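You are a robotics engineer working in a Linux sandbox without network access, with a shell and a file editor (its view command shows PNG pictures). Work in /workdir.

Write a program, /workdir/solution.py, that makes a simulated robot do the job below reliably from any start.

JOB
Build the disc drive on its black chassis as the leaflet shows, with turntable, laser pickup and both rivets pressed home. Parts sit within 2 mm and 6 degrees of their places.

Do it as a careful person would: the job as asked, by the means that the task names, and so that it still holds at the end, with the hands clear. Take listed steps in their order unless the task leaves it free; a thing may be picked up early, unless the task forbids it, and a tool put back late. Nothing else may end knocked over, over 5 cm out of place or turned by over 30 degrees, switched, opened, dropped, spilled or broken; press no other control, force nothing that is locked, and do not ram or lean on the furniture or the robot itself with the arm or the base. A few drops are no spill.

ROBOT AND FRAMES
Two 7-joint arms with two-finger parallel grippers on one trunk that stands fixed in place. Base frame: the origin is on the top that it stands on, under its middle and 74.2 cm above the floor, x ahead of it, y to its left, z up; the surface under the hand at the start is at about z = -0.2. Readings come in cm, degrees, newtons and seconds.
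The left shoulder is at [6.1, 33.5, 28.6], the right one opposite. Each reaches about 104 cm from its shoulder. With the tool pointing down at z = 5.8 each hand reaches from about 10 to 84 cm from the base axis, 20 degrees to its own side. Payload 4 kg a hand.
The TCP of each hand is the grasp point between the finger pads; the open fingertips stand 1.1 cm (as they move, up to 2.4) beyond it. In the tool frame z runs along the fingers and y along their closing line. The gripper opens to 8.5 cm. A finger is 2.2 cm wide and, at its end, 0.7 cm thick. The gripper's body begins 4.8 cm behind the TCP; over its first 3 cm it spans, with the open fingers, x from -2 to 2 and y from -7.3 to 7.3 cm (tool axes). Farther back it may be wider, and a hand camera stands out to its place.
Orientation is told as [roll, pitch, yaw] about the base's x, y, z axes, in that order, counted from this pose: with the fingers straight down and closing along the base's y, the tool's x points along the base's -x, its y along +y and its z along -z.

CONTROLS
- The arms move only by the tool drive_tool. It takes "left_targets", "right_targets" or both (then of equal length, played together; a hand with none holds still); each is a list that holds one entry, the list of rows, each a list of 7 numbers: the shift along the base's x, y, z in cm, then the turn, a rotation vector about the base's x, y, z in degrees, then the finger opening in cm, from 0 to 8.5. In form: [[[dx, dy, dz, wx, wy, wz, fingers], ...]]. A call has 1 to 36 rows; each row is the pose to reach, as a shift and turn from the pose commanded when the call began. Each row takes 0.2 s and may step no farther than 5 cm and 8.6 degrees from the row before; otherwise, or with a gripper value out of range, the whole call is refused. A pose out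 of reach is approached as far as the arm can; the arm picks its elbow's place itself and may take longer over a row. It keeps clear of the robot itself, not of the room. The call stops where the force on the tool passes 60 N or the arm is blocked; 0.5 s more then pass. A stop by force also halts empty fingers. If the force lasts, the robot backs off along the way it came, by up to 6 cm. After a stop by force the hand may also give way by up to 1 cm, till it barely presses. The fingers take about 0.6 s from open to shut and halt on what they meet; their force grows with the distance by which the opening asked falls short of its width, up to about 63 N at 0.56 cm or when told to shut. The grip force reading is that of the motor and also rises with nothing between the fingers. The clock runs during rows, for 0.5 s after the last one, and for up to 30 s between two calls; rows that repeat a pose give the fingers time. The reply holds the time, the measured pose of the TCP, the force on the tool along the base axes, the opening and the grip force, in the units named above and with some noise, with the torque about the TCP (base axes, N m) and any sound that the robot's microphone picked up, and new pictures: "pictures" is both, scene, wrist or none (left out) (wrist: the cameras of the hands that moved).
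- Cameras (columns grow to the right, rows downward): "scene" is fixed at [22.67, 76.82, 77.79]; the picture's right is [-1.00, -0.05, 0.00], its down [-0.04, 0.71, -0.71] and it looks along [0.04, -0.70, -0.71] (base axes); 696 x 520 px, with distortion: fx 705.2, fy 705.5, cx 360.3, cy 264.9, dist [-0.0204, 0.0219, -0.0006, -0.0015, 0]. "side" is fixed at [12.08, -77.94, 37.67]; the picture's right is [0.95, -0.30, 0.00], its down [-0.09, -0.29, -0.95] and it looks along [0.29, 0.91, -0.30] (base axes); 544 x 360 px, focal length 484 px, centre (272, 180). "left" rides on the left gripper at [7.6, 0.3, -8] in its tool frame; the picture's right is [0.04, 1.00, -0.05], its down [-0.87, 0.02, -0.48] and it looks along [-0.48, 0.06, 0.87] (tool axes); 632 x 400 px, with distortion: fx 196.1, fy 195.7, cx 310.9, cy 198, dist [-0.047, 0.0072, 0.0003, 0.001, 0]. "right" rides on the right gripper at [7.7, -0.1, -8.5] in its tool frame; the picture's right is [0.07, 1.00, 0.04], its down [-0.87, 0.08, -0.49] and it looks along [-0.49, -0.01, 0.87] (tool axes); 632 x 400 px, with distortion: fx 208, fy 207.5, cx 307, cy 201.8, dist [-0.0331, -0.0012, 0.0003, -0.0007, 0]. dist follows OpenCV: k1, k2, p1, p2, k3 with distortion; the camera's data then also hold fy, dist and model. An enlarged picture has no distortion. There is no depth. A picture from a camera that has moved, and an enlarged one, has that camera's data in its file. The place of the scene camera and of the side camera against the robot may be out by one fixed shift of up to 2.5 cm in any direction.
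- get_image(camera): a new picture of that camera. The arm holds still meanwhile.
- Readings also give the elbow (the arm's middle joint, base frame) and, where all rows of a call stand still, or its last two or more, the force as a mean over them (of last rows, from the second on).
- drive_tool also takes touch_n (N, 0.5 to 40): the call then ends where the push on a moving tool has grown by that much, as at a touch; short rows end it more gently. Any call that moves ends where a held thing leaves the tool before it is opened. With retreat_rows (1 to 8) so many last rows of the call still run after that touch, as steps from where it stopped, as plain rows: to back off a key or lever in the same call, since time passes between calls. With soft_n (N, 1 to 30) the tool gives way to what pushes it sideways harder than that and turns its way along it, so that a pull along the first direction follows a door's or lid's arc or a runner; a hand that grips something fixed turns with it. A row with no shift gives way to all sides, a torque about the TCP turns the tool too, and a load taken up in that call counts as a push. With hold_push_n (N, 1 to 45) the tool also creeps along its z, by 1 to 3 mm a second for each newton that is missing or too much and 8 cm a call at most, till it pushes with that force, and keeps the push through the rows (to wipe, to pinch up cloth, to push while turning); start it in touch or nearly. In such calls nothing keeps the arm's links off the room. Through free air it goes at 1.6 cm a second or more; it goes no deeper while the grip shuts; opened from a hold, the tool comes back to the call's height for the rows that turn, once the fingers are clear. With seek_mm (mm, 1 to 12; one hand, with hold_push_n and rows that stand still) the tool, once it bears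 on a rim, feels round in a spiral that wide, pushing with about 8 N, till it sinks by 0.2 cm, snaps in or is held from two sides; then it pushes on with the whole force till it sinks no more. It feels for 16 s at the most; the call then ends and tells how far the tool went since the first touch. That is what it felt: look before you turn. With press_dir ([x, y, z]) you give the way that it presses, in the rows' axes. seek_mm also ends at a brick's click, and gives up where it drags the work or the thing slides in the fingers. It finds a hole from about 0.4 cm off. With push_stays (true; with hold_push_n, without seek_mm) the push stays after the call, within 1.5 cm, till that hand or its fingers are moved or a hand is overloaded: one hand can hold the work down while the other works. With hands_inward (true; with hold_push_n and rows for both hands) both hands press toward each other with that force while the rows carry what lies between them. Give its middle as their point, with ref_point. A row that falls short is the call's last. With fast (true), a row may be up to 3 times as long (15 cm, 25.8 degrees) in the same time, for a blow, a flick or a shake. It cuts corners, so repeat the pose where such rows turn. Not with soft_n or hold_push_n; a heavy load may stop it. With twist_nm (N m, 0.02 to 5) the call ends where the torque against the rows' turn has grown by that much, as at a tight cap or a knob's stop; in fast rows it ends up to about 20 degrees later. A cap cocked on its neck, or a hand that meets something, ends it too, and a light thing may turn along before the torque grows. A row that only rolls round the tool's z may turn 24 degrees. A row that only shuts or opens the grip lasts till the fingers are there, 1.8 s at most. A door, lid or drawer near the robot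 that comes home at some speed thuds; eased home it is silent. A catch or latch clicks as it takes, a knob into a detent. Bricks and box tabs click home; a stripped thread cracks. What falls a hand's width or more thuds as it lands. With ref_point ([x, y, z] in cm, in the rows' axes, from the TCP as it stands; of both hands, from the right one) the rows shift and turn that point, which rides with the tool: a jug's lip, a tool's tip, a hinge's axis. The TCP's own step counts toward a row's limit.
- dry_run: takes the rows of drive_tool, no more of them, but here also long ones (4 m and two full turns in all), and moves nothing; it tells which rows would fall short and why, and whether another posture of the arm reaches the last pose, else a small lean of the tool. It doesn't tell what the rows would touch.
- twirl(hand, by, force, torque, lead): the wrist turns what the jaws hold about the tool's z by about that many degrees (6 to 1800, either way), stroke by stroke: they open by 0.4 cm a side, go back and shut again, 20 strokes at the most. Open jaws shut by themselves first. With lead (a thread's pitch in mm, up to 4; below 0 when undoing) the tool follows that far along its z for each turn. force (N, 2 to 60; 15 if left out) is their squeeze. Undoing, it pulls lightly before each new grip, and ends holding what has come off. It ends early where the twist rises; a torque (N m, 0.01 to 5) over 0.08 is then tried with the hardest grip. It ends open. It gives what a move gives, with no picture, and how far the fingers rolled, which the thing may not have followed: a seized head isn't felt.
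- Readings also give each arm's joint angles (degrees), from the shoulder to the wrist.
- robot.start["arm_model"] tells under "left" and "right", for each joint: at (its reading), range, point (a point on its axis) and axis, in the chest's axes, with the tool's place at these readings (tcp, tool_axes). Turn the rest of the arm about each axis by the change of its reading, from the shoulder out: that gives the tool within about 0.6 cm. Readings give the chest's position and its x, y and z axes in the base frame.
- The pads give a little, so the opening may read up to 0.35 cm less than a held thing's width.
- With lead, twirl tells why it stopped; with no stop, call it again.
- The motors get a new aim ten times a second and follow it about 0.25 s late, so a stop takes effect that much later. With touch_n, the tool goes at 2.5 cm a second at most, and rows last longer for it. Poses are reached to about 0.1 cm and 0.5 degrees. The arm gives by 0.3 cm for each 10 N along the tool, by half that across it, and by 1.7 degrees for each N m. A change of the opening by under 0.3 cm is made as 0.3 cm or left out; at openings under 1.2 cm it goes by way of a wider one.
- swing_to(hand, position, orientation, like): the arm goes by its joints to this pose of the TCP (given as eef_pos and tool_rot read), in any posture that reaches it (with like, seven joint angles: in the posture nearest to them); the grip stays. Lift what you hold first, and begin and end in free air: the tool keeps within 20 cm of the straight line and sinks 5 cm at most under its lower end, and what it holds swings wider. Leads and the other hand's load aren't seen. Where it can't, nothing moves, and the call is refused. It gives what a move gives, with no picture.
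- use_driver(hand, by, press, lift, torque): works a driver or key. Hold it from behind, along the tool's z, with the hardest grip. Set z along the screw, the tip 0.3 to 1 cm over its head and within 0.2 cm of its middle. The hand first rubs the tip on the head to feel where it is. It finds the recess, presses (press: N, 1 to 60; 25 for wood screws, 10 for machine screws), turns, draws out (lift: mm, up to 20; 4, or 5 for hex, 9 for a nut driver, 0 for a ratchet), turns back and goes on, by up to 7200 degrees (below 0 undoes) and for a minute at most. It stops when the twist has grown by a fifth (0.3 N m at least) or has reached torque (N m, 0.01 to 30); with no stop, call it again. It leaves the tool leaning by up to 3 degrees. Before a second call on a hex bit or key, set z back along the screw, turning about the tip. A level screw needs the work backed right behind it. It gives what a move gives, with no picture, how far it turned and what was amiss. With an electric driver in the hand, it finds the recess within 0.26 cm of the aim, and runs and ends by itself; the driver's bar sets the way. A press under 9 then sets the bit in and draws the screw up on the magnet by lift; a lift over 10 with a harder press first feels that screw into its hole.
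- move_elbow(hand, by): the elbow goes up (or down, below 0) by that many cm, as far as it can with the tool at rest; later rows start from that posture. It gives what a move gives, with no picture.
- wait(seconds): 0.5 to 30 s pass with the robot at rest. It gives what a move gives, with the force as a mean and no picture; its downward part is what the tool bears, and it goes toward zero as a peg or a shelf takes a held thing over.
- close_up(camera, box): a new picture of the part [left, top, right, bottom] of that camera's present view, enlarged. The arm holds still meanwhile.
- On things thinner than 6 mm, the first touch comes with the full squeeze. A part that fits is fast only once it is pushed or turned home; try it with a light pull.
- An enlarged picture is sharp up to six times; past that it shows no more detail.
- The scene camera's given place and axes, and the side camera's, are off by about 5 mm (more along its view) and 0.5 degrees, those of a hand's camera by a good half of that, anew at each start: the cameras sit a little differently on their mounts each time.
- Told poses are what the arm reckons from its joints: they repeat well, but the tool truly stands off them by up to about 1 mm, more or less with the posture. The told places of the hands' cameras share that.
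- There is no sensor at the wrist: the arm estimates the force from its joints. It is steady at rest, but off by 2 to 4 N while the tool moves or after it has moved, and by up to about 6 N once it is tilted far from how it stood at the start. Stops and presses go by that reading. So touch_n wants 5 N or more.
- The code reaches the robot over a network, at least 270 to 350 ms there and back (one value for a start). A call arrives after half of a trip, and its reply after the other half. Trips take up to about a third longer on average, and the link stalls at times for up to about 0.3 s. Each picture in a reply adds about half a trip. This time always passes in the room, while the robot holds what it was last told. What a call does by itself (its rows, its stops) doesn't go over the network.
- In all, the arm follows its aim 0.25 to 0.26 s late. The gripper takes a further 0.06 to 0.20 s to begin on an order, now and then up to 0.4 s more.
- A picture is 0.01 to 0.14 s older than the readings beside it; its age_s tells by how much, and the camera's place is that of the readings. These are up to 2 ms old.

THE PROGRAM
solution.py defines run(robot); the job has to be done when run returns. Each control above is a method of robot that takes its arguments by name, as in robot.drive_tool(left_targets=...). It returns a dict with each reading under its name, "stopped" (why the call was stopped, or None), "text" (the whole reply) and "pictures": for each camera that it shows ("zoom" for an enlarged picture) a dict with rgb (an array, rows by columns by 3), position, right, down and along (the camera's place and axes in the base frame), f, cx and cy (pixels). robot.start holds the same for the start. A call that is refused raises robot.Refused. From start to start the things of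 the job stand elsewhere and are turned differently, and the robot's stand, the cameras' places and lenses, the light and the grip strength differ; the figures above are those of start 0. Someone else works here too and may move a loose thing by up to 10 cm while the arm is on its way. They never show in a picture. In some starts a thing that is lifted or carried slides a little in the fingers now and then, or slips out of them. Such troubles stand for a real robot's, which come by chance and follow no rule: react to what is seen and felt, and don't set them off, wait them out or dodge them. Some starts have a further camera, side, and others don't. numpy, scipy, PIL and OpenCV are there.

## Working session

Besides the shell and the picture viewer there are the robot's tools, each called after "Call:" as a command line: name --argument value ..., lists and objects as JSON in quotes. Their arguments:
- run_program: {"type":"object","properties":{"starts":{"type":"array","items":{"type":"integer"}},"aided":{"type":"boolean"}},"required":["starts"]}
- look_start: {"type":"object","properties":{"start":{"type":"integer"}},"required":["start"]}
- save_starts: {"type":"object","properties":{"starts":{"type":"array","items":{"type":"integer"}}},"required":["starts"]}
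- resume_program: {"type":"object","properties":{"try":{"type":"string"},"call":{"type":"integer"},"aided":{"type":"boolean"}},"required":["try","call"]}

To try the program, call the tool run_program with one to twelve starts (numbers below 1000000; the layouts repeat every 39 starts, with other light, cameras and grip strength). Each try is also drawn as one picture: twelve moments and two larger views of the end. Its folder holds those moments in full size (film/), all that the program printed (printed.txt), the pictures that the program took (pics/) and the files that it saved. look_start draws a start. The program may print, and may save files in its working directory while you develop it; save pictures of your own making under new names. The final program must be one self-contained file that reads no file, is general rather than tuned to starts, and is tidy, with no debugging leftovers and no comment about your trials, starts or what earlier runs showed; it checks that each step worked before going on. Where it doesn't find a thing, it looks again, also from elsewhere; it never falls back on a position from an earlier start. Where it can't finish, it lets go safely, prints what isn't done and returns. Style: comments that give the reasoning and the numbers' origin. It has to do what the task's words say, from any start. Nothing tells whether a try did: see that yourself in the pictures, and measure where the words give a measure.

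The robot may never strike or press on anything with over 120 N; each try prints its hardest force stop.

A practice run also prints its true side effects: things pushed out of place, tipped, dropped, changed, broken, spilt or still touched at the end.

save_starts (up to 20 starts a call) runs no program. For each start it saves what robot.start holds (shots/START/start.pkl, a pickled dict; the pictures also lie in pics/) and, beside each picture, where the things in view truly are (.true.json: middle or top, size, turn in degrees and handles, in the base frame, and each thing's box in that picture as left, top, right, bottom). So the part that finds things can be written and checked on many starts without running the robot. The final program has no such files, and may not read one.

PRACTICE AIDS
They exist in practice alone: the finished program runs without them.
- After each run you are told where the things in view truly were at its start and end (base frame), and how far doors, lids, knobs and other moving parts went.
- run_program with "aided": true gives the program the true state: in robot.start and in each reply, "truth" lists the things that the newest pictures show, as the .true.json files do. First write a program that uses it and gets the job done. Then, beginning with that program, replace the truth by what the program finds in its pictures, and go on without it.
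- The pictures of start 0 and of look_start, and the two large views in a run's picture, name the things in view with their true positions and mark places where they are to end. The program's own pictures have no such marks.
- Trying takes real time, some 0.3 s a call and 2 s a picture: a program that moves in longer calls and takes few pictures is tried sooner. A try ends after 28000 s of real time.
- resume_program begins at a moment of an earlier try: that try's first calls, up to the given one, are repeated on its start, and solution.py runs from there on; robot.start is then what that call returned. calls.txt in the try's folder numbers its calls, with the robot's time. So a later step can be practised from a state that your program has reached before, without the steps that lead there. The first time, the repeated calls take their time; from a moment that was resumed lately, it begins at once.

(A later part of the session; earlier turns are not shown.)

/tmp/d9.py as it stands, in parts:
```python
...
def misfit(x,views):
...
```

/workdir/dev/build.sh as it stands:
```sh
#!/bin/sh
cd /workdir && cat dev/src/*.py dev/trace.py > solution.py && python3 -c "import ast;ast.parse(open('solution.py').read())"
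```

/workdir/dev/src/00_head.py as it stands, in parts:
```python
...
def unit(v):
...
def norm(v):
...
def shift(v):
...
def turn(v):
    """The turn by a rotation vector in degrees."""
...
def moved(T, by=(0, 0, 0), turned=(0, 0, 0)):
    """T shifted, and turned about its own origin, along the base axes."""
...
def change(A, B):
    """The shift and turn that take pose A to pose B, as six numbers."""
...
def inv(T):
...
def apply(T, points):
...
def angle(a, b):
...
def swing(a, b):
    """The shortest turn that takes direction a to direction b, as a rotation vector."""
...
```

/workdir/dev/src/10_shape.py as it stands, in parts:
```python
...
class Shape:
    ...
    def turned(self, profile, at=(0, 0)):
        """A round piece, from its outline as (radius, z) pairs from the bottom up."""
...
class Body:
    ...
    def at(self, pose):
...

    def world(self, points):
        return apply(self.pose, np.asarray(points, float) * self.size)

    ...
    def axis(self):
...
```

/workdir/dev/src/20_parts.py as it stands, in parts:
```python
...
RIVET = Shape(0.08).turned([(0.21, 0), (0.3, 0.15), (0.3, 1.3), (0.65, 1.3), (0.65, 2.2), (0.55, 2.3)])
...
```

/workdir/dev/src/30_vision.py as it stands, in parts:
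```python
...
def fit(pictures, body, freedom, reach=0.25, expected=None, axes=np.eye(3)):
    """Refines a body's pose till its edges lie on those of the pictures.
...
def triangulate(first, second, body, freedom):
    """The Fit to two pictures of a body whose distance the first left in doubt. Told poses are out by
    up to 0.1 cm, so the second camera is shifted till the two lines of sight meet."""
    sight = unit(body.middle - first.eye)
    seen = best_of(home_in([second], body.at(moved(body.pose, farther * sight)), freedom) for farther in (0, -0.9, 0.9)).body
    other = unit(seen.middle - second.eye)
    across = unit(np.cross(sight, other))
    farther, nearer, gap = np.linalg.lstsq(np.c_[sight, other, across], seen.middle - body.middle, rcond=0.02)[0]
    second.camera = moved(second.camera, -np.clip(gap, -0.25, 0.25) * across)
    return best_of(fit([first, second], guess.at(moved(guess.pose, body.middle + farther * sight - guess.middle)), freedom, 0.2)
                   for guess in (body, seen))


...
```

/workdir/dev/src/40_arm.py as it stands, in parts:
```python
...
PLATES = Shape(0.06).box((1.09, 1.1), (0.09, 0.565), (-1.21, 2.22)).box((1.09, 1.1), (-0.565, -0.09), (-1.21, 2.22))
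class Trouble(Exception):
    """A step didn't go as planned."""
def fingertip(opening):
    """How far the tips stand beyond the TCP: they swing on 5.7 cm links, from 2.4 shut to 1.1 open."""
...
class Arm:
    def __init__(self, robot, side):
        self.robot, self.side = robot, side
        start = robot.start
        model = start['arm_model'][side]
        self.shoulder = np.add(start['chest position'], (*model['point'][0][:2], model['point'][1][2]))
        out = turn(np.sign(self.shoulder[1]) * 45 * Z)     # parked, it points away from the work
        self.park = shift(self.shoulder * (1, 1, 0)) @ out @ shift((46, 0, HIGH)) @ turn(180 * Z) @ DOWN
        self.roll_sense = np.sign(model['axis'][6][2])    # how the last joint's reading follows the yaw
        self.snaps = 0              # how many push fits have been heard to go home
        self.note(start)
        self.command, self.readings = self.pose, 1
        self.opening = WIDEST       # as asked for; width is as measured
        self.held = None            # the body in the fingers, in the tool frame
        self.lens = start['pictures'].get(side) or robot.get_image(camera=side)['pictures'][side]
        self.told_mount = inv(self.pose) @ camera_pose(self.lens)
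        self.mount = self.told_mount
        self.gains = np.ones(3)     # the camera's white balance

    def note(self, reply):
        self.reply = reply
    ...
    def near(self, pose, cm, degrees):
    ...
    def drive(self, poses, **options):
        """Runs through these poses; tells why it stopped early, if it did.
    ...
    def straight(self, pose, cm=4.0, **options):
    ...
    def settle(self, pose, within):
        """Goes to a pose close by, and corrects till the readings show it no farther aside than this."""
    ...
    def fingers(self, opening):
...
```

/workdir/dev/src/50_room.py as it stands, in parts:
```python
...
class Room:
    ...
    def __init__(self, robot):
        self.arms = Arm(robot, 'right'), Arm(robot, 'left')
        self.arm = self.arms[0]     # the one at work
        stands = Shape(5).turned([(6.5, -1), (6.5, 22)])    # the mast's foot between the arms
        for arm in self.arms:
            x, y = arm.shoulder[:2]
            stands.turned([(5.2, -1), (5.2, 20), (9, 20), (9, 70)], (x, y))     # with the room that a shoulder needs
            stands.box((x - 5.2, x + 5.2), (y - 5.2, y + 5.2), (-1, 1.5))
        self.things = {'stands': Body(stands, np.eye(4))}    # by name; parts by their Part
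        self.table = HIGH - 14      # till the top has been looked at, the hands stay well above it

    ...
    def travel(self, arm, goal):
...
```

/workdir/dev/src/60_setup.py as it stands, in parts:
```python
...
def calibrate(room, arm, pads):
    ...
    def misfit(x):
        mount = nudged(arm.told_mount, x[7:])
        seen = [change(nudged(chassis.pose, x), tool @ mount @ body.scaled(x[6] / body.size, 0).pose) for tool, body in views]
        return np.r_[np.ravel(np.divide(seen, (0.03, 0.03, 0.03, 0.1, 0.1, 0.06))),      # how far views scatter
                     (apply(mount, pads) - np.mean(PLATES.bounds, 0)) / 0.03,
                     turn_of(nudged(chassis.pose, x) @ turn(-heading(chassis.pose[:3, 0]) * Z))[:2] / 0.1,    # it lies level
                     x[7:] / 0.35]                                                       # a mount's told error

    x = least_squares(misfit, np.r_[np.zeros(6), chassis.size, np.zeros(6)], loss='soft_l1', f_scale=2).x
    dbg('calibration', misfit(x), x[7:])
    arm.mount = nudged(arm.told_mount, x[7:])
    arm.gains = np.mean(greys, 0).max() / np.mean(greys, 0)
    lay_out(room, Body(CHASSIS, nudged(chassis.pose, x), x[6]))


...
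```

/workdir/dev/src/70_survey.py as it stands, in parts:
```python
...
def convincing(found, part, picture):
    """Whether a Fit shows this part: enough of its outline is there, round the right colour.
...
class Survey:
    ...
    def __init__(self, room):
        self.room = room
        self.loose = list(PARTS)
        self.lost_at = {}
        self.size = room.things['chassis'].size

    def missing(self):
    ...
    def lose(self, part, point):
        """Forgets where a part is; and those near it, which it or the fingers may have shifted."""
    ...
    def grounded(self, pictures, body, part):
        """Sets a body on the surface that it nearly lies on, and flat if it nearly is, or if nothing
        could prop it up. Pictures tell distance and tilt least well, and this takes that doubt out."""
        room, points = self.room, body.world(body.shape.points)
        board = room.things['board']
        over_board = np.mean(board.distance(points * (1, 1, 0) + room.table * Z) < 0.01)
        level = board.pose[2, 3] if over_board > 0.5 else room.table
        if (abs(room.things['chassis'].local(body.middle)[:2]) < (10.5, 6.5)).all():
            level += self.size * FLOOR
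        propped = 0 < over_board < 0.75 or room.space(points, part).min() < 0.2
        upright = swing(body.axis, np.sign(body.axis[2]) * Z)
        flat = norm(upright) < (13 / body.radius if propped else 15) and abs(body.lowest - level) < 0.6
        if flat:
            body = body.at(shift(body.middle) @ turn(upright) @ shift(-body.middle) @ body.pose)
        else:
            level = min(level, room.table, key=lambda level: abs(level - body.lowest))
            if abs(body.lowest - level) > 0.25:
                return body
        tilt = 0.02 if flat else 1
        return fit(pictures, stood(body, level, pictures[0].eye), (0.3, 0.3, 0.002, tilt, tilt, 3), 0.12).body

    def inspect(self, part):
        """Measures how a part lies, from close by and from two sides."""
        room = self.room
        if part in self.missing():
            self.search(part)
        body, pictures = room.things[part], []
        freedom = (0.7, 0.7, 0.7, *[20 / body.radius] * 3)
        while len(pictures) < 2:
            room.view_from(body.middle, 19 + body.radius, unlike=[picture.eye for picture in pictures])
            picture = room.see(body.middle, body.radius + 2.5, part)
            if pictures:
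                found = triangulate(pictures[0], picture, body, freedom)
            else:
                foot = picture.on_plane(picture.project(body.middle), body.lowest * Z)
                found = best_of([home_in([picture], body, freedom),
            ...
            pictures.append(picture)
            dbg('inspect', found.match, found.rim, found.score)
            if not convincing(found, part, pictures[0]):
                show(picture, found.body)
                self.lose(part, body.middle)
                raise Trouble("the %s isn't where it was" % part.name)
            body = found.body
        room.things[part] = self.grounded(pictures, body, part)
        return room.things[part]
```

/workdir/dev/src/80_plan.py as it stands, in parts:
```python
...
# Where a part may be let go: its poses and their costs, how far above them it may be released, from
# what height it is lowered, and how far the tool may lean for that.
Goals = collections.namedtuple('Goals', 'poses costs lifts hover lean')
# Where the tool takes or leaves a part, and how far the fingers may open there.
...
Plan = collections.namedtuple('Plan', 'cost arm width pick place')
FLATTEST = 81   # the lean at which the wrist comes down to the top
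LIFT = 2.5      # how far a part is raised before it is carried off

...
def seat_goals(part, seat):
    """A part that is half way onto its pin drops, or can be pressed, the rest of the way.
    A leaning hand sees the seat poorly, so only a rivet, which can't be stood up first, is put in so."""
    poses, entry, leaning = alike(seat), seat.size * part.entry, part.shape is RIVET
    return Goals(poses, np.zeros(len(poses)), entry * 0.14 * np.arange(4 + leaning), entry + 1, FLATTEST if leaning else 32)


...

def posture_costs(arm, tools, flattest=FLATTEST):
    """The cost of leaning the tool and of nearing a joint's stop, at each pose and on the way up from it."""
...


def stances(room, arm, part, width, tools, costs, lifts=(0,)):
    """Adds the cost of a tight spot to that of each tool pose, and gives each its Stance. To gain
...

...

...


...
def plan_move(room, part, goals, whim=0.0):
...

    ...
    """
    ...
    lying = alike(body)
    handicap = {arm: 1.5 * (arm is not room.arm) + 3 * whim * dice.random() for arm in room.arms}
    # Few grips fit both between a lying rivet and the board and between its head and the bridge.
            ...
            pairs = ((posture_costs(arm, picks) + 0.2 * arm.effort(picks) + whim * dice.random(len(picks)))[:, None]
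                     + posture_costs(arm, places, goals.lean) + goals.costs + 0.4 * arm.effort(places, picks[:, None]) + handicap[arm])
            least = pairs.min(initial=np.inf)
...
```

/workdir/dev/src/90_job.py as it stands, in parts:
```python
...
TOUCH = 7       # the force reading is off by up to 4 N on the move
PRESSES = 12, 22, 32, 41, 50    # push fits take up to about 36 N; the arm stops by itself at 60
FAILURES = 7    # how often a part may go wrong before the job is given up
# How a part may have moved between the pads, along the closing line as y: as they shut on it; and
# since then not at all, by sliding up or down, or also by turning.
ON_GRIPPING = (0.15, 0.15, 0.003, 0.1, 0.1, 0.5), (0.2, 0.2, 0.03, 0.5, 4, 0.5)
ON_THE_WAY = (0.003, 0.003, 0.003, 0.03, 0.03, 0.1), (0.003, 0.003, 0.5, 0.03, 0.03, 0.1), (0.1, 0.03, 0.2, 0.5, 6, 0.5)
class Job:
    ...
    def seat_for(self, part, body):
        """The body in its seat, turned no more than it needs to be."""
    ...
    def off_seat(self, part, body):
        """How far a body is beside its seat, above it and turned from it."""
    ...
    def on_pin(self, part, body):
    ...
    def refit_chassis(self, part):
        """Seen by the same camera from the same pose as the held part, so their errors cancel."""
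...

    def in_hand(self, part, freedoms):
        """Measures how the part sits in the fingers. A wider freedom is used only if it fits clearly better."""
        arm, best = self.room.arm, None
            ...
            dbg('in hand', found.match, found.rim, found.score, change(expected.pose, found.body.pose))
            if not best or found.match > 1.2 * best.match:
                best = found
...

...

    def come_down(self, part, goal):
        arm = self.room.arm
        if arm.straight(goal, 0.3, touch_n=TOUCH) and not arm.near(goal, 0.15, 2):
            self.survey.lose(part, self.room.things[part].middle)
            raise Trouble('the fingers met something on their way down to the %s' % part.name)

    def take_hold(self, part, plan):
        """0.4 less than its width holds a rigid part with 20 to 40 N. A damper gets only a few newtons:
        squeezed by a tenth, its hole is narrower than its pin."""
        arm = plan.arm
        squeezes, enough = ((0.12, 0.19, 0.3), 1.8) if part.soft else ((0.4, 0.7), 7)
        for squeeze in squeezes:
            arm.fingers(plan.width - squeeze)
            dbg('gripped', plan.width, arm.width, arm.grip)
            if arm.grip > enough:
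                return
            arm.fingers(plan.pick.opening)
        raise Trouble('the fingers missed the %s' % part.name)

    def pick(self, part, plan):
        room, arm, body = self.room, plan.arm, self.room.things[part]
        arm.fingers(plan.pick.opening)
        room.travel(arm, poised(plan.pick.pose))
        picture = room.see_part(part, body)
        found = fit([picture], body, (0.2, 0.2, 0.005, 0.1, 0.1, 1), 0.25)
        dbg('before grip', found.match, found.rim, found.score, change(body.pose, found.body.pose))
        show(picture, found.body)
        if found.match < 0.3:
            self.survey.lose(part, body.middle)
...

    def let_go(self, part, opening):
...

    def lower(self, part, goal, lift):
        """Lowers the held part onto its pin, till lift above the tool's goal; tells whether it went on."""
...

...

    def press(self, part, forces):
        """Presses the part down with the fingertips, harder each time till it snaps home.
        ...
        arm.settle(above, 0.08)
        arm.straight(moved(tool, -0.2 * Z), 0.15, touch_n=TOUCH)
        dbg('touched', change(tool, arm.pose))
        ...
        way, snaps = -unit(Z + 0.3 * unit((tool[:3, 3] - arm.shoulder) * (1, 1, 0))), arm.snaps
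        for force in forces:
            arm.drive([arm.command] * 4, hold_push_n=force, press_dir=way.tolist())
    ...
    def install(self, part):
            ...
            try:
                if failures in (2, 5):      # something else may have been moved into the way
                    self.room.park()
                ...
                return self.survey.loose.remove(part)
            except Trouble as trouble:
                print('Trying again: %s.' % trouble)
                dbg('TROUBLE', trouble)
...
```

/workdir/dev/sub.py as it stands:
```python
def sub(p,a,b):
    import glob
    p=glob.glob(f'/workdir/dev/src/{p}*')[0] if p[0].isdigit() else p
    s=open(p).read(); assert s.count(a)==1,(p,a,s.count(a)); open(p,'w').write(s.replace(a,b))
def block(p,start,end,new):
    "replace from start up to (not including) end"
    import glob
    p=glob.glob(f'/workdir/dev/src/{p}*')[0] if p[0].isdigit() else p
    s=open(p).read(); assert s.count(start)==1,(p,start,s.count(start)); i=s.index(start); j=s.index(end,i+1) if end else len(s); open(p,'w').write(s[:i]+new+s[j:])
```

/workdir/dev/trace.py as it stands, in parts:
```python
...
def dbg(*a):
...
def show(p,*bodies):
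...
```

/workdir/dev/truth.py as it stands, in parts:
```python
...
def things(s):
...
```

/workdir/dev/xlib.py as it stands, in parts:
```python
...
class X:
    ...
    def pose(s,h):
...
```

```bash
cd /workdir && cat dev/near.py; python3 dev/near.py 79 9 l 15.7 -37.59 3.25 -0.2 -29.9 -126.4 3.85; python3 dev/near.py 79 9 l 15.66 -37.6 4.11 -0.2 -29.9 -126.4 3.85; python3 dev/near.py 79 9 l 15.41 -37.86 1.79 -0.2 -29.9 -126.4 3.37;  python3 dev/near.py 98 3 l 36.34 5.17 5.92 0.1 -15.2 40 1.55; dev/seg 018_start98 'rear blue damper 0' 'front blue' 230 | head -24
```

```text
# near.py START nseated side x y z r p y width [dz]: nearest balls
__name__='x'
exec(open('dev/plantest.py').read())
s=int(sys.argv[1])%39; n=int(sys.argv[2]); v=list(map(float,sys.argv[4:]))
room,ch=fake_room(s)
for part in PARTS[:n]: room.things[part]=Body(part.shape,ch.pose@shift(np.multiply(part.seat,ch.size)),ch.size)
arm=room.arms[sys.argv[3]=='l']; T=shift(v[:3]); T[:3,:3]=Rotation.from_euler('xyz',v[3:6],degrees=True).as_matrix(); T=T@DOWN
B=hand_balls(v[6],arm.mount); c=apply(T,B[:,:3])
for name,b in room.things.items():
    d=b.distance(c)-B[:,3]
    if d.min()<2: print(getattr(name,'name',name),[(B[i].round(1).tolist(),round(d[i],2)) for i in np.argsort(d)[:2]])
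stands [([0.0, -5.1, -5.1, 1.5], np.float64(0.43)), ([-0.7, -4.5, -2.9, 0.8], np.float64(0.73))]
laser pickup [([1.1, 1.9, 2.2, 0.0], np.float64(0.76)), ([1.1, -1.9, 2.2, 0.0], np.float64(0.77))]
stands [([0.0, -5.1, -5.1, 1.5], np.float64(0.39)), ([-0.7, -4.5, -2.9, 0.8], np.float64(0.69))]
laser pickup [([1.1, 1.9, 2.2, 0.0], np.float64(1.5)), ([1.1, -1.9, 2.2, 0.0], np.float64(1.53))]
stands [([0.0, -5.0, -5.0, 1.5], np.float64(0.2)), ([0.0, -5.8, -7.3, 1.5], np.float64(0.41))]
laser pickup [([-0.2, 2.0, 1.9, 0.4], np.float64(0.19)), ([0.2, 2.0, 1.9, 0.4], np.float64(0.19))]
clamp bridge [([8.8, -0.2, -9.6, 3.3], np.float64(1.84)), ([1.4, 2.4, -2.2, 0.7], np.float64(4.76))]
chassis [([-1.1, -1.5, 2.4, 0.0], np.float64(0.65)), ([0.2, -1.1, 2.0, 0.4], np.float64(0.7))]
belt pulley [([-1.1, 1.5, 2.4, 0.0], np.float64(1.06)), ([-0.7, 1.1, 2.0, 0.4], np.float64(1.29))]
== rear blue damper 0
i(0.88 0.88 62.88) i(0.59 0.67 73.61) lies [30.56 30.74 0.53] 0 0.91
plan True 5.81 left 15 15.03 0.0 #110
before grip 0.67 0.77 94.26 [0.03 0.06 0 -0.01 -0.02 0]
  #115 l [31.05 30.44 2.63] [0.1 -14.9 139.7] F [1.4 0.5 -2.4] w 2.66 0.1  
gripped 1.61 1.55 3.1
h(0.48 [-0.09 0.08 0 -0.020) h(0.5 [-0.07 0.06 0 -0.77-0.31) h(0.47 [0 0 0 00) h(0.47 [0 0 0 00) h(0.47 [-0.02 -0.01 0.01 -0.130.45)   #123 l [36.34 5.17 5.92] [0.1 -15.2 40] F [2 0.5 -0.6] w 1.55 3.3 TOUCH 
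h(0.44 [0 0 0 00.01) h(0.44 [0 0 0.02 00) h(0.46 [0 -0.01 0.05 0.89-0.57) half 0.08 1.98 0.26 #123
h(0.44 [0 0 0 00) h(0.44 [0 0 0.01 00) h(0.47 [-0.02 -0.02 0.05 0.79-0.43)   #130 l [36.31 5.15 5.93] [0.1 -15.2 40.1] F [2.1 0.3 1.8] w 1.55 4.1 TOUCH 
h(0.46 [0 0 0 00) h(0.45 [0 0 0.01 00) h(0.48 [-0.01 -0.01 0.05 1.13-0.85) half 0.03 2 0.25 #130
h(0.45 [0 0 0 00) h(0.44 [0 0 0 00) h(0.46 [-0.02 -0.02 0.05 1.01-0.81)   #136 l [36.3 5.21 5.9] [-0.1 -14.8 40.1] F [1.1 1.3 0.2] w 1.55 4 TOUCH 
h(0.47 [0 0 0 00) h(0.45 [0 0 0.01 00) h(0.49 [0.01 0 0.04 1.52-1.41) half 0.06 1.98 0.31 #136
TROUBLE the rear blue damper doesn't go in #138
  #141 l [31.65 -20.78 2.66] [0.2 -15.1 48.8] F [0.7 1.7 0.6] w 1.55 4.1  
== rear blue damper 1
i(0.86 0.87 59.17) i(0.72 0.76 129.98) lies [32.04 -20.3 0.53] 0 0.91
plan True 4.43 left 0 0.15 0.0 #146
before grip 0.78 0.87 125.43 [0.03 0 0 -0.01 0.02 0]
  #151 l [31.72 -20.75 2.56] [0.1 0.1 50.8] F [2.6 1.3 0.4] w 2.59 0  
gripped 1.61 1.55 2.5
h(0.46 [0.04 0.04 0 00.01) h(0.47 [0.03 0.03 0 -0.270.51) h(0.43 [0 0 0 00) h(0.43 [0 0 0 00) h(0.44 [0.03 0.01 -0.04 0.020.31)   #159 l [36.23 5.38 5.27] [0.1 0 18.3] F [1.9 0.1 2] w 1.58 4  
h(0.57 [0 0 0 00) h(0.57 [0 0 0.01 00) h(0.59 [0 0 0.02 0.18-0.23) half 0.03 1.4 0.11 #159
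  #161 l [36.21 5.47 3.87] [0.2 0 18.3] F [1.6 -0.1 0.6] w 1.58 3.8  
down [0 0.05 0.03 0.13 -0.03 -0.01] entry 2.27 lift 0.0
```

```bash
cd /workdir && dev/ins 018 '.' | sed 's/ | [a-z]* d-\?0\(\.[0-2][0-9]*\)\? |/ |/g; s/ | [a-z]* d-\?0\(\.[0-2][0-9]*\)\? |/ |/g' | cut -c1-420; dev/seg 018_start97 'rear blue damper 0' 'motor' 200 | grep -a -B8 -A1 TROUBLE | head -40
```

```text
101: lge d0.02 | fbl d0.02 | t0 d0.07 H
107: lge d0.04 | rbl L30 d0.64 | mfr d0.06 | t0 d0.08 H
108: lge d0.05 | fbl d0 | ror L30 d0 | for L45 d0.02 | t0 T | t11 T | t22 T | t33 T | t44 T | t55 T | t66 T
79: lge d0.02 | fbl d0 | t0 d0.09 H | lpi L29 T | lpi1 L29 T | lpi2 L29 T | lpi3 L29 d0.47 d0.2 H | rri L78 d0.63 H | fri L78 d0.7 H
80: lge d0.04 | fbl d0 | t0 d0.06 H | lpi d0.05 H | rri L23 d0.77 H | fri L36 d0.79 H
81: lge d0.04 | fbl d-0.01 | for L30 d0.05 | t0 d0.11 H | lpi d0.05 H | rri L78 d0.68 H | fri L77 d0.64 H
87: lge T | lge1 d0.14 | fbl d1.12 | ror T | ror1 d0.03 | for L30 d0.07 | t0 d-0.01 H | lpi L30 d0.29 H | rri L72 T | rri1 L66 T | rri2 T | rri3 T | rri4 T | rri5 L36 d1.59 T | rri6 T
89: lge d0.07 | fbl L30 d0.57 | t0 d0.01 H | lpi d0.11 H | dcl T | dcl1 d0.06 | rri L66 d0.67 H | fri L78 d0.48 H
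90: lge d0.17 | fbl d0.12 | t0 d0.56 d-0.04 H | lpi d0.12 H | rri L78 T | rri1 L30 d0.85 H | fri L35 d0.89 H
91: lge d0.04 | fbl d0.02 | t0 d0.05 H | lpi L29 d0.38 d0.38 d0.37 S-0.05 T | lpi1 d0.01 H | rri L77 d0.77 H | fri L65 d0.84 H
97: lge d0.07 | fbl d0.05 | for T | for1 L30 d2.12 d1.63 | mfr T | mfr1 d-0.01 | t0 d0.13 H | lpi T | lpi1 d0.08 H
98: lge d-0.02 | rbl T | rbl1 d0.03 | fbl T | fbl1 d0.91 T | for d0.75 | t0 d0.04 H | lpi d0 H | rri L78 d1.1 d1.04 d1.02 S0.84 T | rri1 T | rri2 L78 d1.02 d1.03 d1.04 S0.45 H | fri T | fri1 T | fri2 T | fri3 T | fri4 T | fri5 T | fri6 T
== front orange damper 0
i(0.77 0.96 78.12) i(0.76 0.93 145.73) lies [22.82 9.34 1.1] 0 0.87
plan True 4.4 right 0 0.06 0.0 #186
before grip 0.74 0.91 107.36 [0 0.01 0 -0.01 -0.01 0]
  #191 r [22.74 9.36 3.1] [0.1 0 -101.8] F [1.9 1.3 -2] w 2.56 0.1  
gripped 1.54 1.51 1.8
gripped 1.54 1.45 25.6
h(0.32 [-0.09 -0.04 0 00) h(0.32 [-0.09 -0.05 -0.01 -0.250.03)   #196 r  [22.72 9.45 5.57] [0.1 0.1 -101.8] F [0.8 0.6 -1.9] w 1.36 0.1 stopped in row 3 (right hand): the held thing left the tool; the
h(0.02 [0 0 0 00) h(0.11 [0 0 0.99 00) h(0.15 [-0.01 -0.08 0.29 10.63-4.02) TROUBLE the front orange damper doesn't show between the fingers #197
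== front orange damper 1
```

```bash
cd /workdir && for r in 87 89 90 97 98; do echo "--$r"; dev/lg 018_start$r | grep -a 'TROUBLE' | cut -c9-90 | uniq -c | tr '\n' ';'; echo; done; dev/seg 018_start87 'large gear 0' 'large gear 1' 220; dev/seg 018_start87 'rear orange damper 0' 'rear orange damper 1' 220; dev/seg 018_start89 'disc clamper 0' 'disc clamper 1' 220;  dev/seg 018_start97 'motor frame 0' 'motor frame 1' 220; dev/seg 018_start97 'laser pickup 0' 'laser pickup 1' 220; dev/seg 018_start98 'front blue damper 1' 'rear orange' 220; dev/seg 018_start90 'rear rivet 0' 'rear rivet 1' 220
```

```text
--87
      1 the large gear isn't where it was;      1 the rear orange damper has turned in the fingers;      1 the fingers missed the rear rivet;      1 the rear rivet isn't where it was;      1 the fingers missed the rear rivet;      2 the fingers can't get at the rear rivet;      1 the rear rivet slipped out;      1 the rear rivet isn't where it was;
--89
      1 the disc clamper isn't where it was;
--90
      1 the rear rivet isn't where it was;
--97
      1 the front orange damper doesn't show between the fingers;      1 the right hand stopped on its way: stopped in row 10 (right hand): the held thing ;      1 the laser pickup isn't where it was;
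--98
      1 the rear blue damper doesn't go in;      1 the front blue damper doesn't go in;      1 the front blue damper slipped out;      1 the rear rivet didn't stay in its seat;      1 the fingers can't get at the rear rivet;      2 the front rivet isn't where it was;      5 the fingers can't get at the front rivet;
== large gear 0
i(0.58 0.95 120.88) i(0.58 0.96 239.99) lies [39.26 30.26 1.18] 13.33 -0.01
plan True 3.75 left 13.33 0 0.0 #51
before grip 0.04 0.02 -131.89 [0.02 -0.05 0 0 0 0.03]
TROUBLE the large gear isn't where it was #54
== rear orange damper 0
i(0.89 0.95 78.19) i(0.76 0.85 144.71) lies [26.24 24.72 1.31] 0 0.9
plan True 5.52 left 15 15.33 0.0 #172
before grip 0.78 0.91 133.53 [0.11 0 0 0.01 0.01 0]
  #178 l [26.39 24.75 3.39] [0 -14.9 163.7] F [0.5 1.6 1.5] w 2.65 0  
gripped 1.6 1.61 5.3
h(0.62 [0.14 0.01 0 0.010.01) h(0.64 [0.09 0.03 -0.05 0.240.24) h(0.55 [0 0 0 00) h(0.55 [0 0 0 00) h(0.6 [-0.14 0.04 -0.12 0.220.1)   #186 l [38.47 -8.31 6.78] [-0.2 -15.1 161.5] F [1.6 2.4 1.5] w 1.61 6.1 TOUCH 
h(0.56 [0 0 0 00) h(0.57 [0 0 0.01 00) h(0.6 [-0.13 0.04 -0.12 0.08-0.39) half 0.07 2.31 0.45 #186
h(0.56 [0 0 0 00) h(0.56 [0 0 0 00) h(0.6 [-0.12 0.03 -0.11 -0.01-0.44)   #192 l [38.48 -8.25 6.22] [0.2 -14.4 161.4] F [1.6 -0.4 3.7] w 1.61 6 TOUCH 
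h(0.21 [0 0 0 00) h(0.36 [0 0 0.31 00) h(0.6 [-0.03 0 -0.11 -4.5-14.11) half 0.14 1.66 15.03 #192
h(0.6 [0 0 0 00) h(0.61 [0 0 -0.01 00) h(0.62 [0 -0.01 -0.01 -0.05-0.47) TROUBLE the rear orange damper has turned in the fingers #194
  #199 l [36.22 -18.78 3.43] [0 -29.9 -166.2] F [1.9 0.7 2.4] w 1.61 5.7  
== disc clamper 0
i(0.05 0.08 -154.33) TROUBLE the disc clamper isn't where it was #318
== motor frame 0
i(0.72 0.73 427.42) i(0.74 0.78 904.84) lies [41.4 -32.18 1.29] 0 0.87
plan True 5.83 right 0 0.12 0.0 #267
before grip 0.62 0.67 341.03 [0.12 -0.04 -0.01 0.06 -0.13 0]
  #272 r [42.15 -31.96 2.54] [-0.3 0.2 -156.4] F [0.5 0.1 0.2] w 6.51 0.1  
gripped 5.49 5.48 27.0
h(0.56 [-0.02 -0.04 0 0.04-0.12) h(0.63 [-0.06 -0.06 -0.07 -0.01-0.09)   #276 r  [39.5 -24.47 8.88] [-0.1 0.1 150.2] F [0.6 1.5 -0.6] w 5.12 0 stopped in row 10 (right hand): the held thing left the tool; the commanded p
TROUBLE the right hand stopped on its way: stopped in row 10 (right hand): the held thing left the tool; the commanded pose is now the measured one #276
== laser pickup 0
i(0.77 0.83 210.25) i(0.57 0.42 136.13) TROUBLE the laser pickup isn't where it was #352
== front blue damper 1
i(0.89 0.87 62.02) i(0.71 0.76 123.47) lies [33.46 24.98 0.53] 0 0.91
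plan True 5.71 left 15 15.1 0.0 #206
before grip 0.69 0.78 100.55 [0 0.04 0 -0.02 -0.01 0]
  #211 l [33.72 24.53 2.66] [0 -15 119.4] F [1.5 1 -0.5] w 2.63 0  
gripped 1.61 1.55 2.4
h(0.51 [-0.03 0.03 0 -0.010) h(0.52 [-0.03 0.03 0 -0.37-0.13) h(0.56 [0 0 0 00) h(0.56 [0 0 0 00) h(0.56 [-0.01 0.02 -0.02 -0.05-0.15)   #222 l [33.26 5.31 5.39] [-0.2 -15 139] F [1 -0.2 0.4] w 1.58 3.1  
h(0.3 [0 0 0 00) h(0.32 [0 0 -0.04 00) h(0.57 [-0.06 0.05 0.06 5.746.92) half 0.04 1.5 8.82 #222
  #224 l [33.24 5.36 4.83] [0.2 -14.9 138.9] F [1.6 1.6 -1.4] w 1.55 0.1 TOUCH 
down [-0.04 0.03 0.91 -0.23 0.04 -0.02] entry 2.27 lift 0.0
TROUBLE the front blue damper slipped out #224
== front blue damper 2
scan [43.51 30.65 -0.18] (14 False) 4s [('rear orange damper' [44.9 27.8 0.6])]
scan [22.52 31.22 -0.18] (14 False) 7s [('front orange damper' [27.2 31.3 0.5])]
scan [22.04 13.22 -0.18] (14 False) 7s [('rear rivet' [28.5 18 0.6]) ('front rivet' [22.1 5.8 0.5])]
scan [43.03 12.66 -0.18] (14 False) 4s []
scan [42.55 -5.33 -0.18] (14 False) 7s [('motor frame' [41.2 -17.3 0.8]) ('laser pickup' [33.3 -12.2 0.6])]
scan [21.55 -4.77 -0.18] (14 False) 5s [('clamp bridge' [21 -16.3 0.4])]
scan [21.07 -22.76 -0.18] (14 False) 2s [('disc clamper' [18.6 -26.2 0])]
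scan [42.06 -23.33 -0.18] (14 False) 2s [('turntable' [37 -26.9 -0.4])]
scan [13.83 -31.57 -0.18] (12 True) 1s []
scan [30.83 -32.03 -0.18] (12 True) 2s []
scan [45.82 -32.43 -0.18] (12 True) 1s []
scan [14.32 -13.58 -0.18] (12 True) 1s []
scan [31.31 -14.04 -0.18] (12 True) 1s []
scan [46.3 -14.44 -0.18] (12 True) 1s []
scan [14.8 4.41 -0.18] (12 True) 1s []
scan [31.79 3.96 -0.18] (12 True) 2s [('front blue damper' [32.9 5.6 3])]
i(0.85 0.9 57.78) i(0.65 0.72 90.86) lies [32.9 5.71 1.74] 0 2.12
== rear rivet 0
i(0.69 0.84 53.8) i(0.71 0.85 122.15) lies [23.23 22.79 0.63] 90.16 0.87
plan True 22.79 right 12.16 78 0.36 #382
before grip 0.1 0.15 -80.37 [0.17 0.47 0 0 0 1.57]
TROUBLE the rear rivet isn't where it was #388
```

```bash
cd /workdir && cat > dev/chz.py <<'E'
import re,sys,glob,numpy as np
for r in sorted(glob.glob('/workdir/runs/%s*'%sys.argv[1])):
    L=open(r+'/log.txt',errors='ignore').read().split('\n'); acc=np.zeros(6); out=[]; side='?'; gw=[]; last=None
    for l in L:
        m=re.match(r'  #\d+ \S+ ([lr]) ',l)
        if m: side=m.group(1)
        if l.startswith('=='): name=l.split()[1][0]+l.split()[2][0]
        if l.startswith('chassis'):
            acc+=eval(l[l.index('['):]); 
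            if last!=name: out.append('%s%s%+.0f'%(name,side.upper(),100*acc[2])); last=name
        if l.startswith('gripped'):
            a,b,c=map(float,l.split()[1:])
            if c>7 and name[1] not in 'bo': gw.append(b-a)
    print(r[-3:],' '.join(out),'| w%+.0f'%(100*np.median(gw)))
E
python3 dev/chz.py 018
```

```text
101 lgR+0 dgR+1 bpR-1 rbR+2 fbR+3 roR-4 foR-1 mfR-0 t0R+1 | w-2
107 lgL-2 dgL-1 bpL-3 rbL-2 fbL-1 roL-4 foL-1 mfR-1 t0R+0 | w-1
108 lgL+3 dgL+4 bpL+3 rbL+4 fbL+4 roR+1 foR+2 mfR+4 | w-2
t79 lgL-4 dgL-4 bpL-2 rbL-3 fbR+10 roR+4 foR+5 mfR+5 t0L-2 lpL-6 cbL-6 dcL+1 rrR+5 frR+10 | w+1
t80 lgL+0 dgL+2 bpL+2 rbL+2 fbL+3 roL+1 foL-1 mfR-10 t0L+2 lpL-1 cbL+1 dcL+2 rrR-9 frL+5 | w-2
t81 lgR-4 dgR-7 bpR-7 rbR-2 fbR-3 roR-2 foR+1 mfR-4 t0R-4 lpR+2 cbR-0 dcR-4 rrL+2 frR+7 | w-1
t87 lgL-15 dgL-11 bpL-10 rbL-14 fbL-3 roL-4 foL-4 mfL+15 t0L-13 lpL-5 cbL-17 dcL-4 rrL+4 | w+1
t89 lgL-3 dgL-2 bpL-8 rbR+11 fbR+7 roR+8 foR+6 mfR+5 t0R+8 lpR+9 cbR+12 dcR+8 rrR+6 frR+15 | w-2
t90 lgR-17 dgR-18 bpR-10 rbR-16 fbR-15 roR-19 foR-16 mfR-18 t0R-15 lpL-12 cbL-5 dcL-7 rrR-6 frR-14 | w-1
t91 lgR+8 dgR+7 bpR+8 rbR+8 fbR+13 roR+8 foR+9 mfR+7 t0L+5 lpL+9 cbL+4 dcL+4 rrR+17 frL+17 | w-2
t97 lgL-2 dgL-2 bpL-3 rbR-9 fbR-7 roR-9 foR-4 mfR-6 t0R-7 lpR-7 | w-1
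t98 lgL+2 dgL+2 bpL+2 rbL+6 fbL+5 roL+0 foL+2 mfL+2 t0L+6 lpL+6 cbL+4 dcL+1 rrL+3 | w-2
```

```bash
cd /workdir && cp -r dev/src dev/src_018
cat > /tmp/e.py <<'E'
exec(open('dev/sub.py').read())
# --- vision
sub('10','''    def world(self, points):''','''    def levelled(self):
        """The body turned about its middle till its axis points straight up or down."""
        upright = turn(swing(self.axis, np.copysign(1, self.axis[2]) * Z))
        return self.at(shift(self.middle) @ upright @ shift(-self.middle) @ self.pose)

    def world(self, points):''')
sub('30','for guess in (body, seen))','for guess in (body, seen, body.levelled()))')
# --- arm
sub('40','''        self.gains = np.ones(3)     # the camera's white balance
''','''        self.gains = np.ones(3)     # the camera's white balance
        self.doubt = 0              # by how much its told poses disagree more than usual
''')
sub('50','stands.turned([(5.2, -1), (5.2, 20), (9, 20), (9, 70)], (x, y))     # with the room that a shoulder needs',
 'stands.turned([(5.7, -1), (5.7, 20), (9, 20), (9, 70)], (x, y))     # with the room that the robot keeps free')
sub('60','''(apply(mount, pads) - np.mean(PLATES.bounds, 0)) / 0.03,''','''(apply(mount, pads) - np.mean(PLATES.bounds, 0)) / 0.012,''')
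sub('60','''    arm.gains = np.mean(greys, 0)''','''    arm.doubt = max(np.sqrt(np.mean(misfit(x) ** 2)) - 1, 0)
    arm.gains = np.mean(greys, 0)''')
# --- survey
sub('70','''        self.lost_at = {}
''','''        self.lost_at = {}
        self.failed_from = []       # where the camera was when an inspection last failed
''')
block('70','''        upright = swing(body.axis, np.sign''','''        tilt = 0.02 if flat else 1''','''        flat = angle(body.axis, body.levelled().axis) < (13 / body.radius if propped else 15) and abs(body.lowest - level) < 0.6
        if flat:
            body = body.levelled()
        elif propped:
            level = min(level, room.table, key=lambda level: abs(level - body.lowest))
        if body.lowest > room.table and abs(body.lowest - level) > (0.25 if propped and not flat else 0.7):
            return body
''')
sub('70','unlike=[picture.eye for picture in pictures])','unlike=[picture.eye for picture in pictures] or self.failed_from)')
sub('70','''            if not convincing(found, part, pictures[0]):
                show(picture, found.body)
''','''            if not (convincing(found, part, picture) if len(pictures) == 1 else found.match > 0.4):
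                show(picture, found.body)
                self.failed_from = [picture.eye for picture in pictures]
''')
sub('70','''        room.things[part] = self.grounded(''','''        self.failed_from = []
        room.things[part] = self.grounded(''')
# --- plan
sub('80','''# what height it is lowered, and how far the tool may lean for that.
Goals = collections.namedtuple('Goals', 'poses costs lifts hover lean')''','''# what height it is lowered, and how far the tool, and its camera's line of sight, may lean for that.
Goals = collections.namedtuple('Goals', 'poses costs lifts hover leans')''')
sub('80','''FLATTEST = 81   # the lean at which the wrist comes down to the top
LIFT = 2.5      # how far''','''FLATTEST = 81, 90   # at these leans of the tool and of the line of sight, wrist and camera come down to the top
LIFT = 2.5          # how far''')
sub('80','''    A leaning hand sees the seat poorly, so only a rivet, which can't be stood up first, is put in so."""''',
'''    A low camera takes an error of height for one of place, so only a rivet, which can't be stood up
    first, is put in by a hand that leans far."""''')
sub('80','FLATTEST if leaning else 32)','FLATTEST if leaning else (32, 46))')
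block('80','def posture_costs','def stances','''def posture_costs(arm, tools, leans=FLATTEST):
    """The cost of a leaning tool, of a camera that looks at the fingertips more flatly than the 37 degrees
    of an upright one, and of nearing a joint's stop; at each pose and on the way up from it."""
    lean = angle(tools[:, :3, 2], -Z)
    glance = angle(tools[:, :3, :3] @ (fingertip(0) * Z - arm.mount[:3, 3]), -Z)
    slack = np.minimum(arm.slack(tools), arm.slack(shift(6 * Z) @ tools))
    costs = (lean / 30) ** 2 + (np.maximum(glance - 37, 0) / 25) ** 2 + 0.2 * np.maximum(15 - slack, 0)
    return np.where((lean < leans[0]) & (glance < leans[1]) & (slack > 2), costs, np.inf)


''')
sub('80','goals.lean)','goals.leans)')
sub('80','1.5 * (arm is not room.arm) + 3 * whim * dice.random()','1.5 * (arm is not room.arm) + 4 * arm.doubt + 3 * whim * dice.random()')
# --- job
sub('90','''PRESSES = 12, 22, 32, 41, 50    # push fits take up to about 36 N; the arm stops by itself at 60
FAILURES = 7    #''','''PRESSES = 12, 22, 32, 39, 45    # push fits take up to about 36 N; 45 is the most that the arm holds
FAILURES = 11   #''')
sub('90','ON_GRIPPING = (0.15, 0.15, 0.003, 0.1, 0.1, 0.5), (0.2, 0.2, 0.03, 0.5, 4, 0.5)','ON_GRIPPING = (0.08, 0.15, 0.04, 0.1, 0.1, 0.5), (0.2, 0.2, 0.08, 0.5, 4, 0.5)')
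sub('90','''    def in_hand(self, part, freedoms):
        """Measures how the part sits in the fingers. A wider freedom is used only if it fits clearly better."""''','''    def in_hand(self, part, freedoms, gain=1.2):
        """Measures how the part sits in the fingers. A wider freedom has to fit better by this gain."""''')
sub('90','found.match > 1.2 * best.match','found.match > gain * best.match')
block('90','    def come_down(','    def pick(','''    def come_down(self, part, goal):
        arm = self.room.arm
        touched = arm.straight(goal, 0.3, touch_n=TOUCH)
        if not arm.near(goal, 0.2 if touched else 0.3, 2):
            if touched:
                self.survey.lose(part, self.room.things[part].middle)
            raise Trouble("the fingers didn't get down to the %s" % part.name)

    def take_hold(self, part, plan):
        """0.4 less than its width holds a rigid part with 20 to 40 N. A damper gets only a few newtons:
        squeezed by a tenth, its hole is narrower than its pin. Fingers that shut farther than the part
        is wide have got no more than its brink, so it lies lower than it seemed to."""
        room, arm = self.room, plan.arm
        squeezes, enough = ((0.12, 0.17, 0.3), 1.3) if part.soft else ((0.4, 0.5, 0.7), 7)
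        for squeeze in squeezes:
            arm.fingers(plan.width - squeeze)
            dbg('gripped', plan.width, arm.width, arm.grip)
            if arm.grip > enough and (part.soft or arm.width > plan.width - 0.3 * squeeze):
                return
            arm.fingers(plan.pick.opening)
            if not part.soft:
                height = arm.pose[2, 3]
                if arm.straight(moved(arm.command, -0.25 * Z), 0.06, touch_n=TOUCH):
                    arm.straight(moved(arm.command, 0.1 * Z))
                room.things[part] = room.things[part].at(moved(room.things[part].pose, (arm.pose[2, 3] - height) * Z))
        raise Trouble('the fingers missed the %s' % part.name)

''')
sub('90','fit([picture], body, (0.2, 0.2, 0.005, 0.1, 0.1, 1), 0.25)','fit([picture], body, (0.13, 0.13, 0.06, 0.1, 0.1, 1), 0.25)')
block('90','    def lower(','    def press(','''    def plumb(self):
        """Under load the arm also bends away from its shoulder, and drags a part askew with 0.3 of the
        force. A push in this direction, which leans as much toward the shoulder, comes out straight."""
        arm = self.room.arm
        return -unit(Z + 0.3 * unit((arm.pose[:3, 3] - arm.shoulder) * (1, 1, 0)))

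    def lower(self, part, goal, lift):
        """Lowers the held part onto its pin, till lift above the tool's goal; tells whether it went on."""
        arm, entry = self.room.arm, self.size * part.entry
        if part.soft:   # its light grip slips before the arm feels anything, so the camera has to tell
            arm.straight(moved(goal, (entry - 0.85) * Z), 0.12, touch_n=TOUCH)
            self.in_hand(part, ON_THE_WAY)
            dbg('half', *self.off_seat(part, arm.load))
            if not self.on_pin(part, arm.load):
                return False
        arm.straight(moved(goal, lift * Z), 0.15, touch_n=TOUCH)
        dbg('down', change(goal, arm.pose), 'entry', entry, 'lift', lift)
        return arm.pose[2, 3] - goal[2, 3] < max(entry - 0.33, lift + 0.12)

    def feel_in(self, part):
        """Lets the held part feel round for its way in; tells whether it found it."""
        arm = self.room.arm
        arm.drive([arm.command] * 2, hold_push_n=10, seek_mm=3, press_dir=[0, 0, -1])
        self.in_hand(part, ON_THE_WAY)
        dbg('sought', *self.off_seat(part, arm.load))
        return self.off_seat(part, arm.load)[1] < self.size * part.entry - 0.3

    def insert(self, part, goals, place):
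        """Lines the part up over its seat by sight and lowers it. If it comes to bear on the pin or the
        rim it is lined up afresh, and at last made to feel for the way in."""
        room, arm, entry = self.room, self.room.arm, self.size * part.entry
        room.travel(arm, moved(place.pose, goals.hover * Z))
        for attempt in range(3):
            self.in_hand(part, ON_THE_WAY, gain=1 if attempt else 1.2)
            self.refit_chassis(part)
            goal = self.seat_for(part, arm.load).pose @ inv(arm.held.pose)
            if norm(change(place.pose, goal)[3:]) > 12:
                raise Trouble('the %s has turned in the fingers' % part.name)
            arm.settle(moved(goal, (entry + 0.3) * Z), 0.05)
            unloaded = arm.force
            # A part that was pushed up in the fingers doesn't take them deeper than was planned.
            lift = min(place.lift + max(place.pose[2, 3] - goal[2, 3] - 0.1, 0), entry / 2)
            if self.lower(part, goal, lift) or attempt == 2 and not part.soft and self.feel_in(part):
                if part.shape is RIVET:     # only once it has come into the tower's tight hole does it stay put
                    arm.straight(moved(arm.command, (goal[2, 3] + lift - arm.pose[2, 3] - 0.1) * Z), 0.06, touch_n=2 * TOUCH)
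                    dbg('deeper', change(goal, arm.pose), arm.force - unloaded)
                if norm(arm.force - unloaded) > 5:      # lest the arm, which gives 0.015 to the N, spring as it lets go
                    arm.straight(moved(arm.command, 0.015 * (arm.force - unloaded)))
                return self.let_go(part, place.opening)
            if not arm.holding:
                raise Trouble('the %s slipped out' % part.name)
            arm.straight(moved(goal, goals.hover * Z), 0.6)
        raise Trouble("the %s doesn't go in" % part.name)

''')
block('90','''        arm.straight(moved(tool, -0.2 * Z), 0.15, touch_n=TOUCH)''','''        for force in forces:''','''        way, snaps = self.plumb(), arm.snaps
        arm.straight(moved(tool, -0.2 * Z), 0.15, touch_n=TOUCH)
        dbg('touched', change(tool, arm.pose))
''')
sub('90','if failures in (2, 5):      #','if failures % 3 == 2:       #')
sub('90','''            except Trouble as trouble:
                print('Trying again''','''            except (Trouble, self.room.arm.robot.Refused) as trouble:
                print('Trying again''')
E
python3 /tmp/e.py && sh dev/build.sh && cat dev/plantest.py | head -60; dev/lg 018_start98 | grep -a -A7 -B3 '^sought' | grep -av '^in hand' | cut -c1-330 | sed 's/ q \[[^]]*\]//; s/stopped in row.*measured one//'
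```

```text
exec(open('dev/lib.py').read())
def kind(p): return {'damper':'rubber damper','rivet':'push rivet','turntable':'disc turntable'}.get(p.name.split()[-1],p.name)
class Rb: pass
def fake_room(s):
    rb=Rb(); rb.start=pickle.load(open(f'shots/{s}/start.pkl','rb')); room=Room(rb); ch=true_chassis(s); lay_out(room,ch)
    room.things['leaflet']=Body(LEAFLET_BULK,behind_board(room)@shift((5,0,0)))
    for a in room.arms: a.pose=a.command=a.park
    T=things(s)
    for part in PARTS:
        c=[t for t in T if t['name']==kind(part)]
        if not c: continue
        t=c[0]; T.remove(t); b=Body(part.shape,turn(t['yaw']*Z)@turn(t['tilt']*Y),ch.size); b=b.at(moved(b.pose,t['centre']-b.middle))
        lv=min((room.table,ch.pose[2,3]),key=lambda l:abs(l-b.lowest)); room.things[part]=b.at(moved(b.pose,(lv-b.lowest)*Z))
    return room,ch
if __name__=='__main__':
  import re
  for s in map(int,sys.argv[2:]):
    try: room,ch=fake_room(s)
    except IndexError: continue
    o=[]; t0=time.time()
    for part in PARTS:
        seat=Body(part.shape,ch.pose@shift(np.multiply(part.seat,ch.size)),ch.size)
        if part in room.things and re.search(sys.argv[1],part.name):
            st=part.name.split()[-1][:4]+' '
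            for k in range(4):
                b=room.things[part]; p=plan_move(room,part,seat_goals(part,seat))
                if p: room.arm=p.arm; st+='%s c%.0f l%.0f/%.0f s%.0f'%(p.arm.side[0],p.cost,*[angle(q.pose[:3,2],-Z) for q in(p.pick,p.place)],p.arm.slack(p.place.pose)); break
                p=plan_move(room,part,resting_goals(room,part,b))
                if p:
                    b=b.at(p.place.pose@inv(p.pick.pose)@b.pose); st+='S%s '%p.arm.side[0]; room.arm=p.arm
                    if part.shape is not RIVET and min(angle(b.axis,Z),angle(b.axis,-Z))<40: b=b.at(moved(b.pose,turned=swing(b.axis,np.sign(b.axis[2])*Z))); b=b.at(moved(b.pose,(ch.pose[2,3]-b.lowest)*Z))
                    room.things[part]=b; continue
                n=plan_nudge(room,part)
                if not n: st+='NONE at %s'%ch.local(b.middle); break
                st+='N '; room.things[part]=b.at(moved(b.pose,change(*n[2:])[:3]))
            else: st+='FAILED'
            o.append(st)
        room.things[part]=seat
    print(s,ch.pose[:2,3],' | '.join(o),'%.0fs'%(time.time()-t0),flush=True)
  #456 763/981s l drive 9 {'touch_n': 7} [39.3 1.86 8.31] [1.7 78.4 -108.4] F [2.4 1.7 2.4] w 1.3 29.2 TOUCH 
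down [0.02 -0.03 1.02 0.18 -0.25 0.09] entry 1.31 lift 0.37
  #457 780/1033s l drive 2 {'hold_push_n': 10 'seek_mm': 3 'press_dir': [0 0 -1]} [39.08 1.94 8.13] [13.8 80 -96.5] F [8.7 -2 9.6] w 1.3 29.1  {'the left tool went since the first touch': [-0.19 0.04 -0.16]}
sought [-0.2 0.05 0.84 1.24 -2.8 0.1]
  #459 783/1042s l drive 1  [39.11 1.9 8.21] [14 80 -96.3] F [4.1 2.5 0.8] w 2.27 0  
  #460 785/1044s l drive 3  [38.92 2.04 11.21] [10.4 79.7 -99.3] F [4.4 1.9 0.7] w 2.27 0.1  
behold 0.12 0.05 -26.89 [0 0 0.8 5.56 1.38 -0.01]
  #462 789/1047s l drive 14  [43.53 -2.1 13.84] [-22 -0.1 -90.1] F [1.4 -0.9 -1.3] w 8.53 0.2  
--
  #550 1015/1348s l drive 9 {'touch_n': 7} [39.26 1.98 8.34] [1.1 78.3 -112] F [3.2 2.6 2.9] w 1.3 28.6 TOUCH 
down [0.01 -0.04 1.04 0.19 -0.18 -0.05] entry 1.31 lift 0.37
  #551 1032/1403s l drive 2 {'hold_push_n': 10 'seek_mm': 3 'press_dir': [0 0 -1]} [39.03 1.98 7.75] [13 80.7 -102.8] F [7.6 0.6 8.2] w 1.3 28.9  {'the left tool went since the first touch': [-0.27 0 -0.52]}
sought [-0.22 -0.04 0.45 1.82 -2.96 -2.56]
  #553 1034/1410s l drive 1  [39.03 1.98 7.73] [13 80.7 -102.9] F [2.7 1.4 2.3] w 2.27 0  
  #554 1036/1411s l drive 3  [38.75 1.99 10.93] [9.6 80.2 -106.2] F [4.5 0.8 0.4] w 2.27 0.1  
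behold 0.55 0.96 16.91 [0 0 0.58 0.99 -3.14 0]
  #556 1038/1412s l drive 1  [38.75 1.99 10.91] [9.6 80.3 -106.2] F [4.2 0.8 0.2] w 0 56.7  
```

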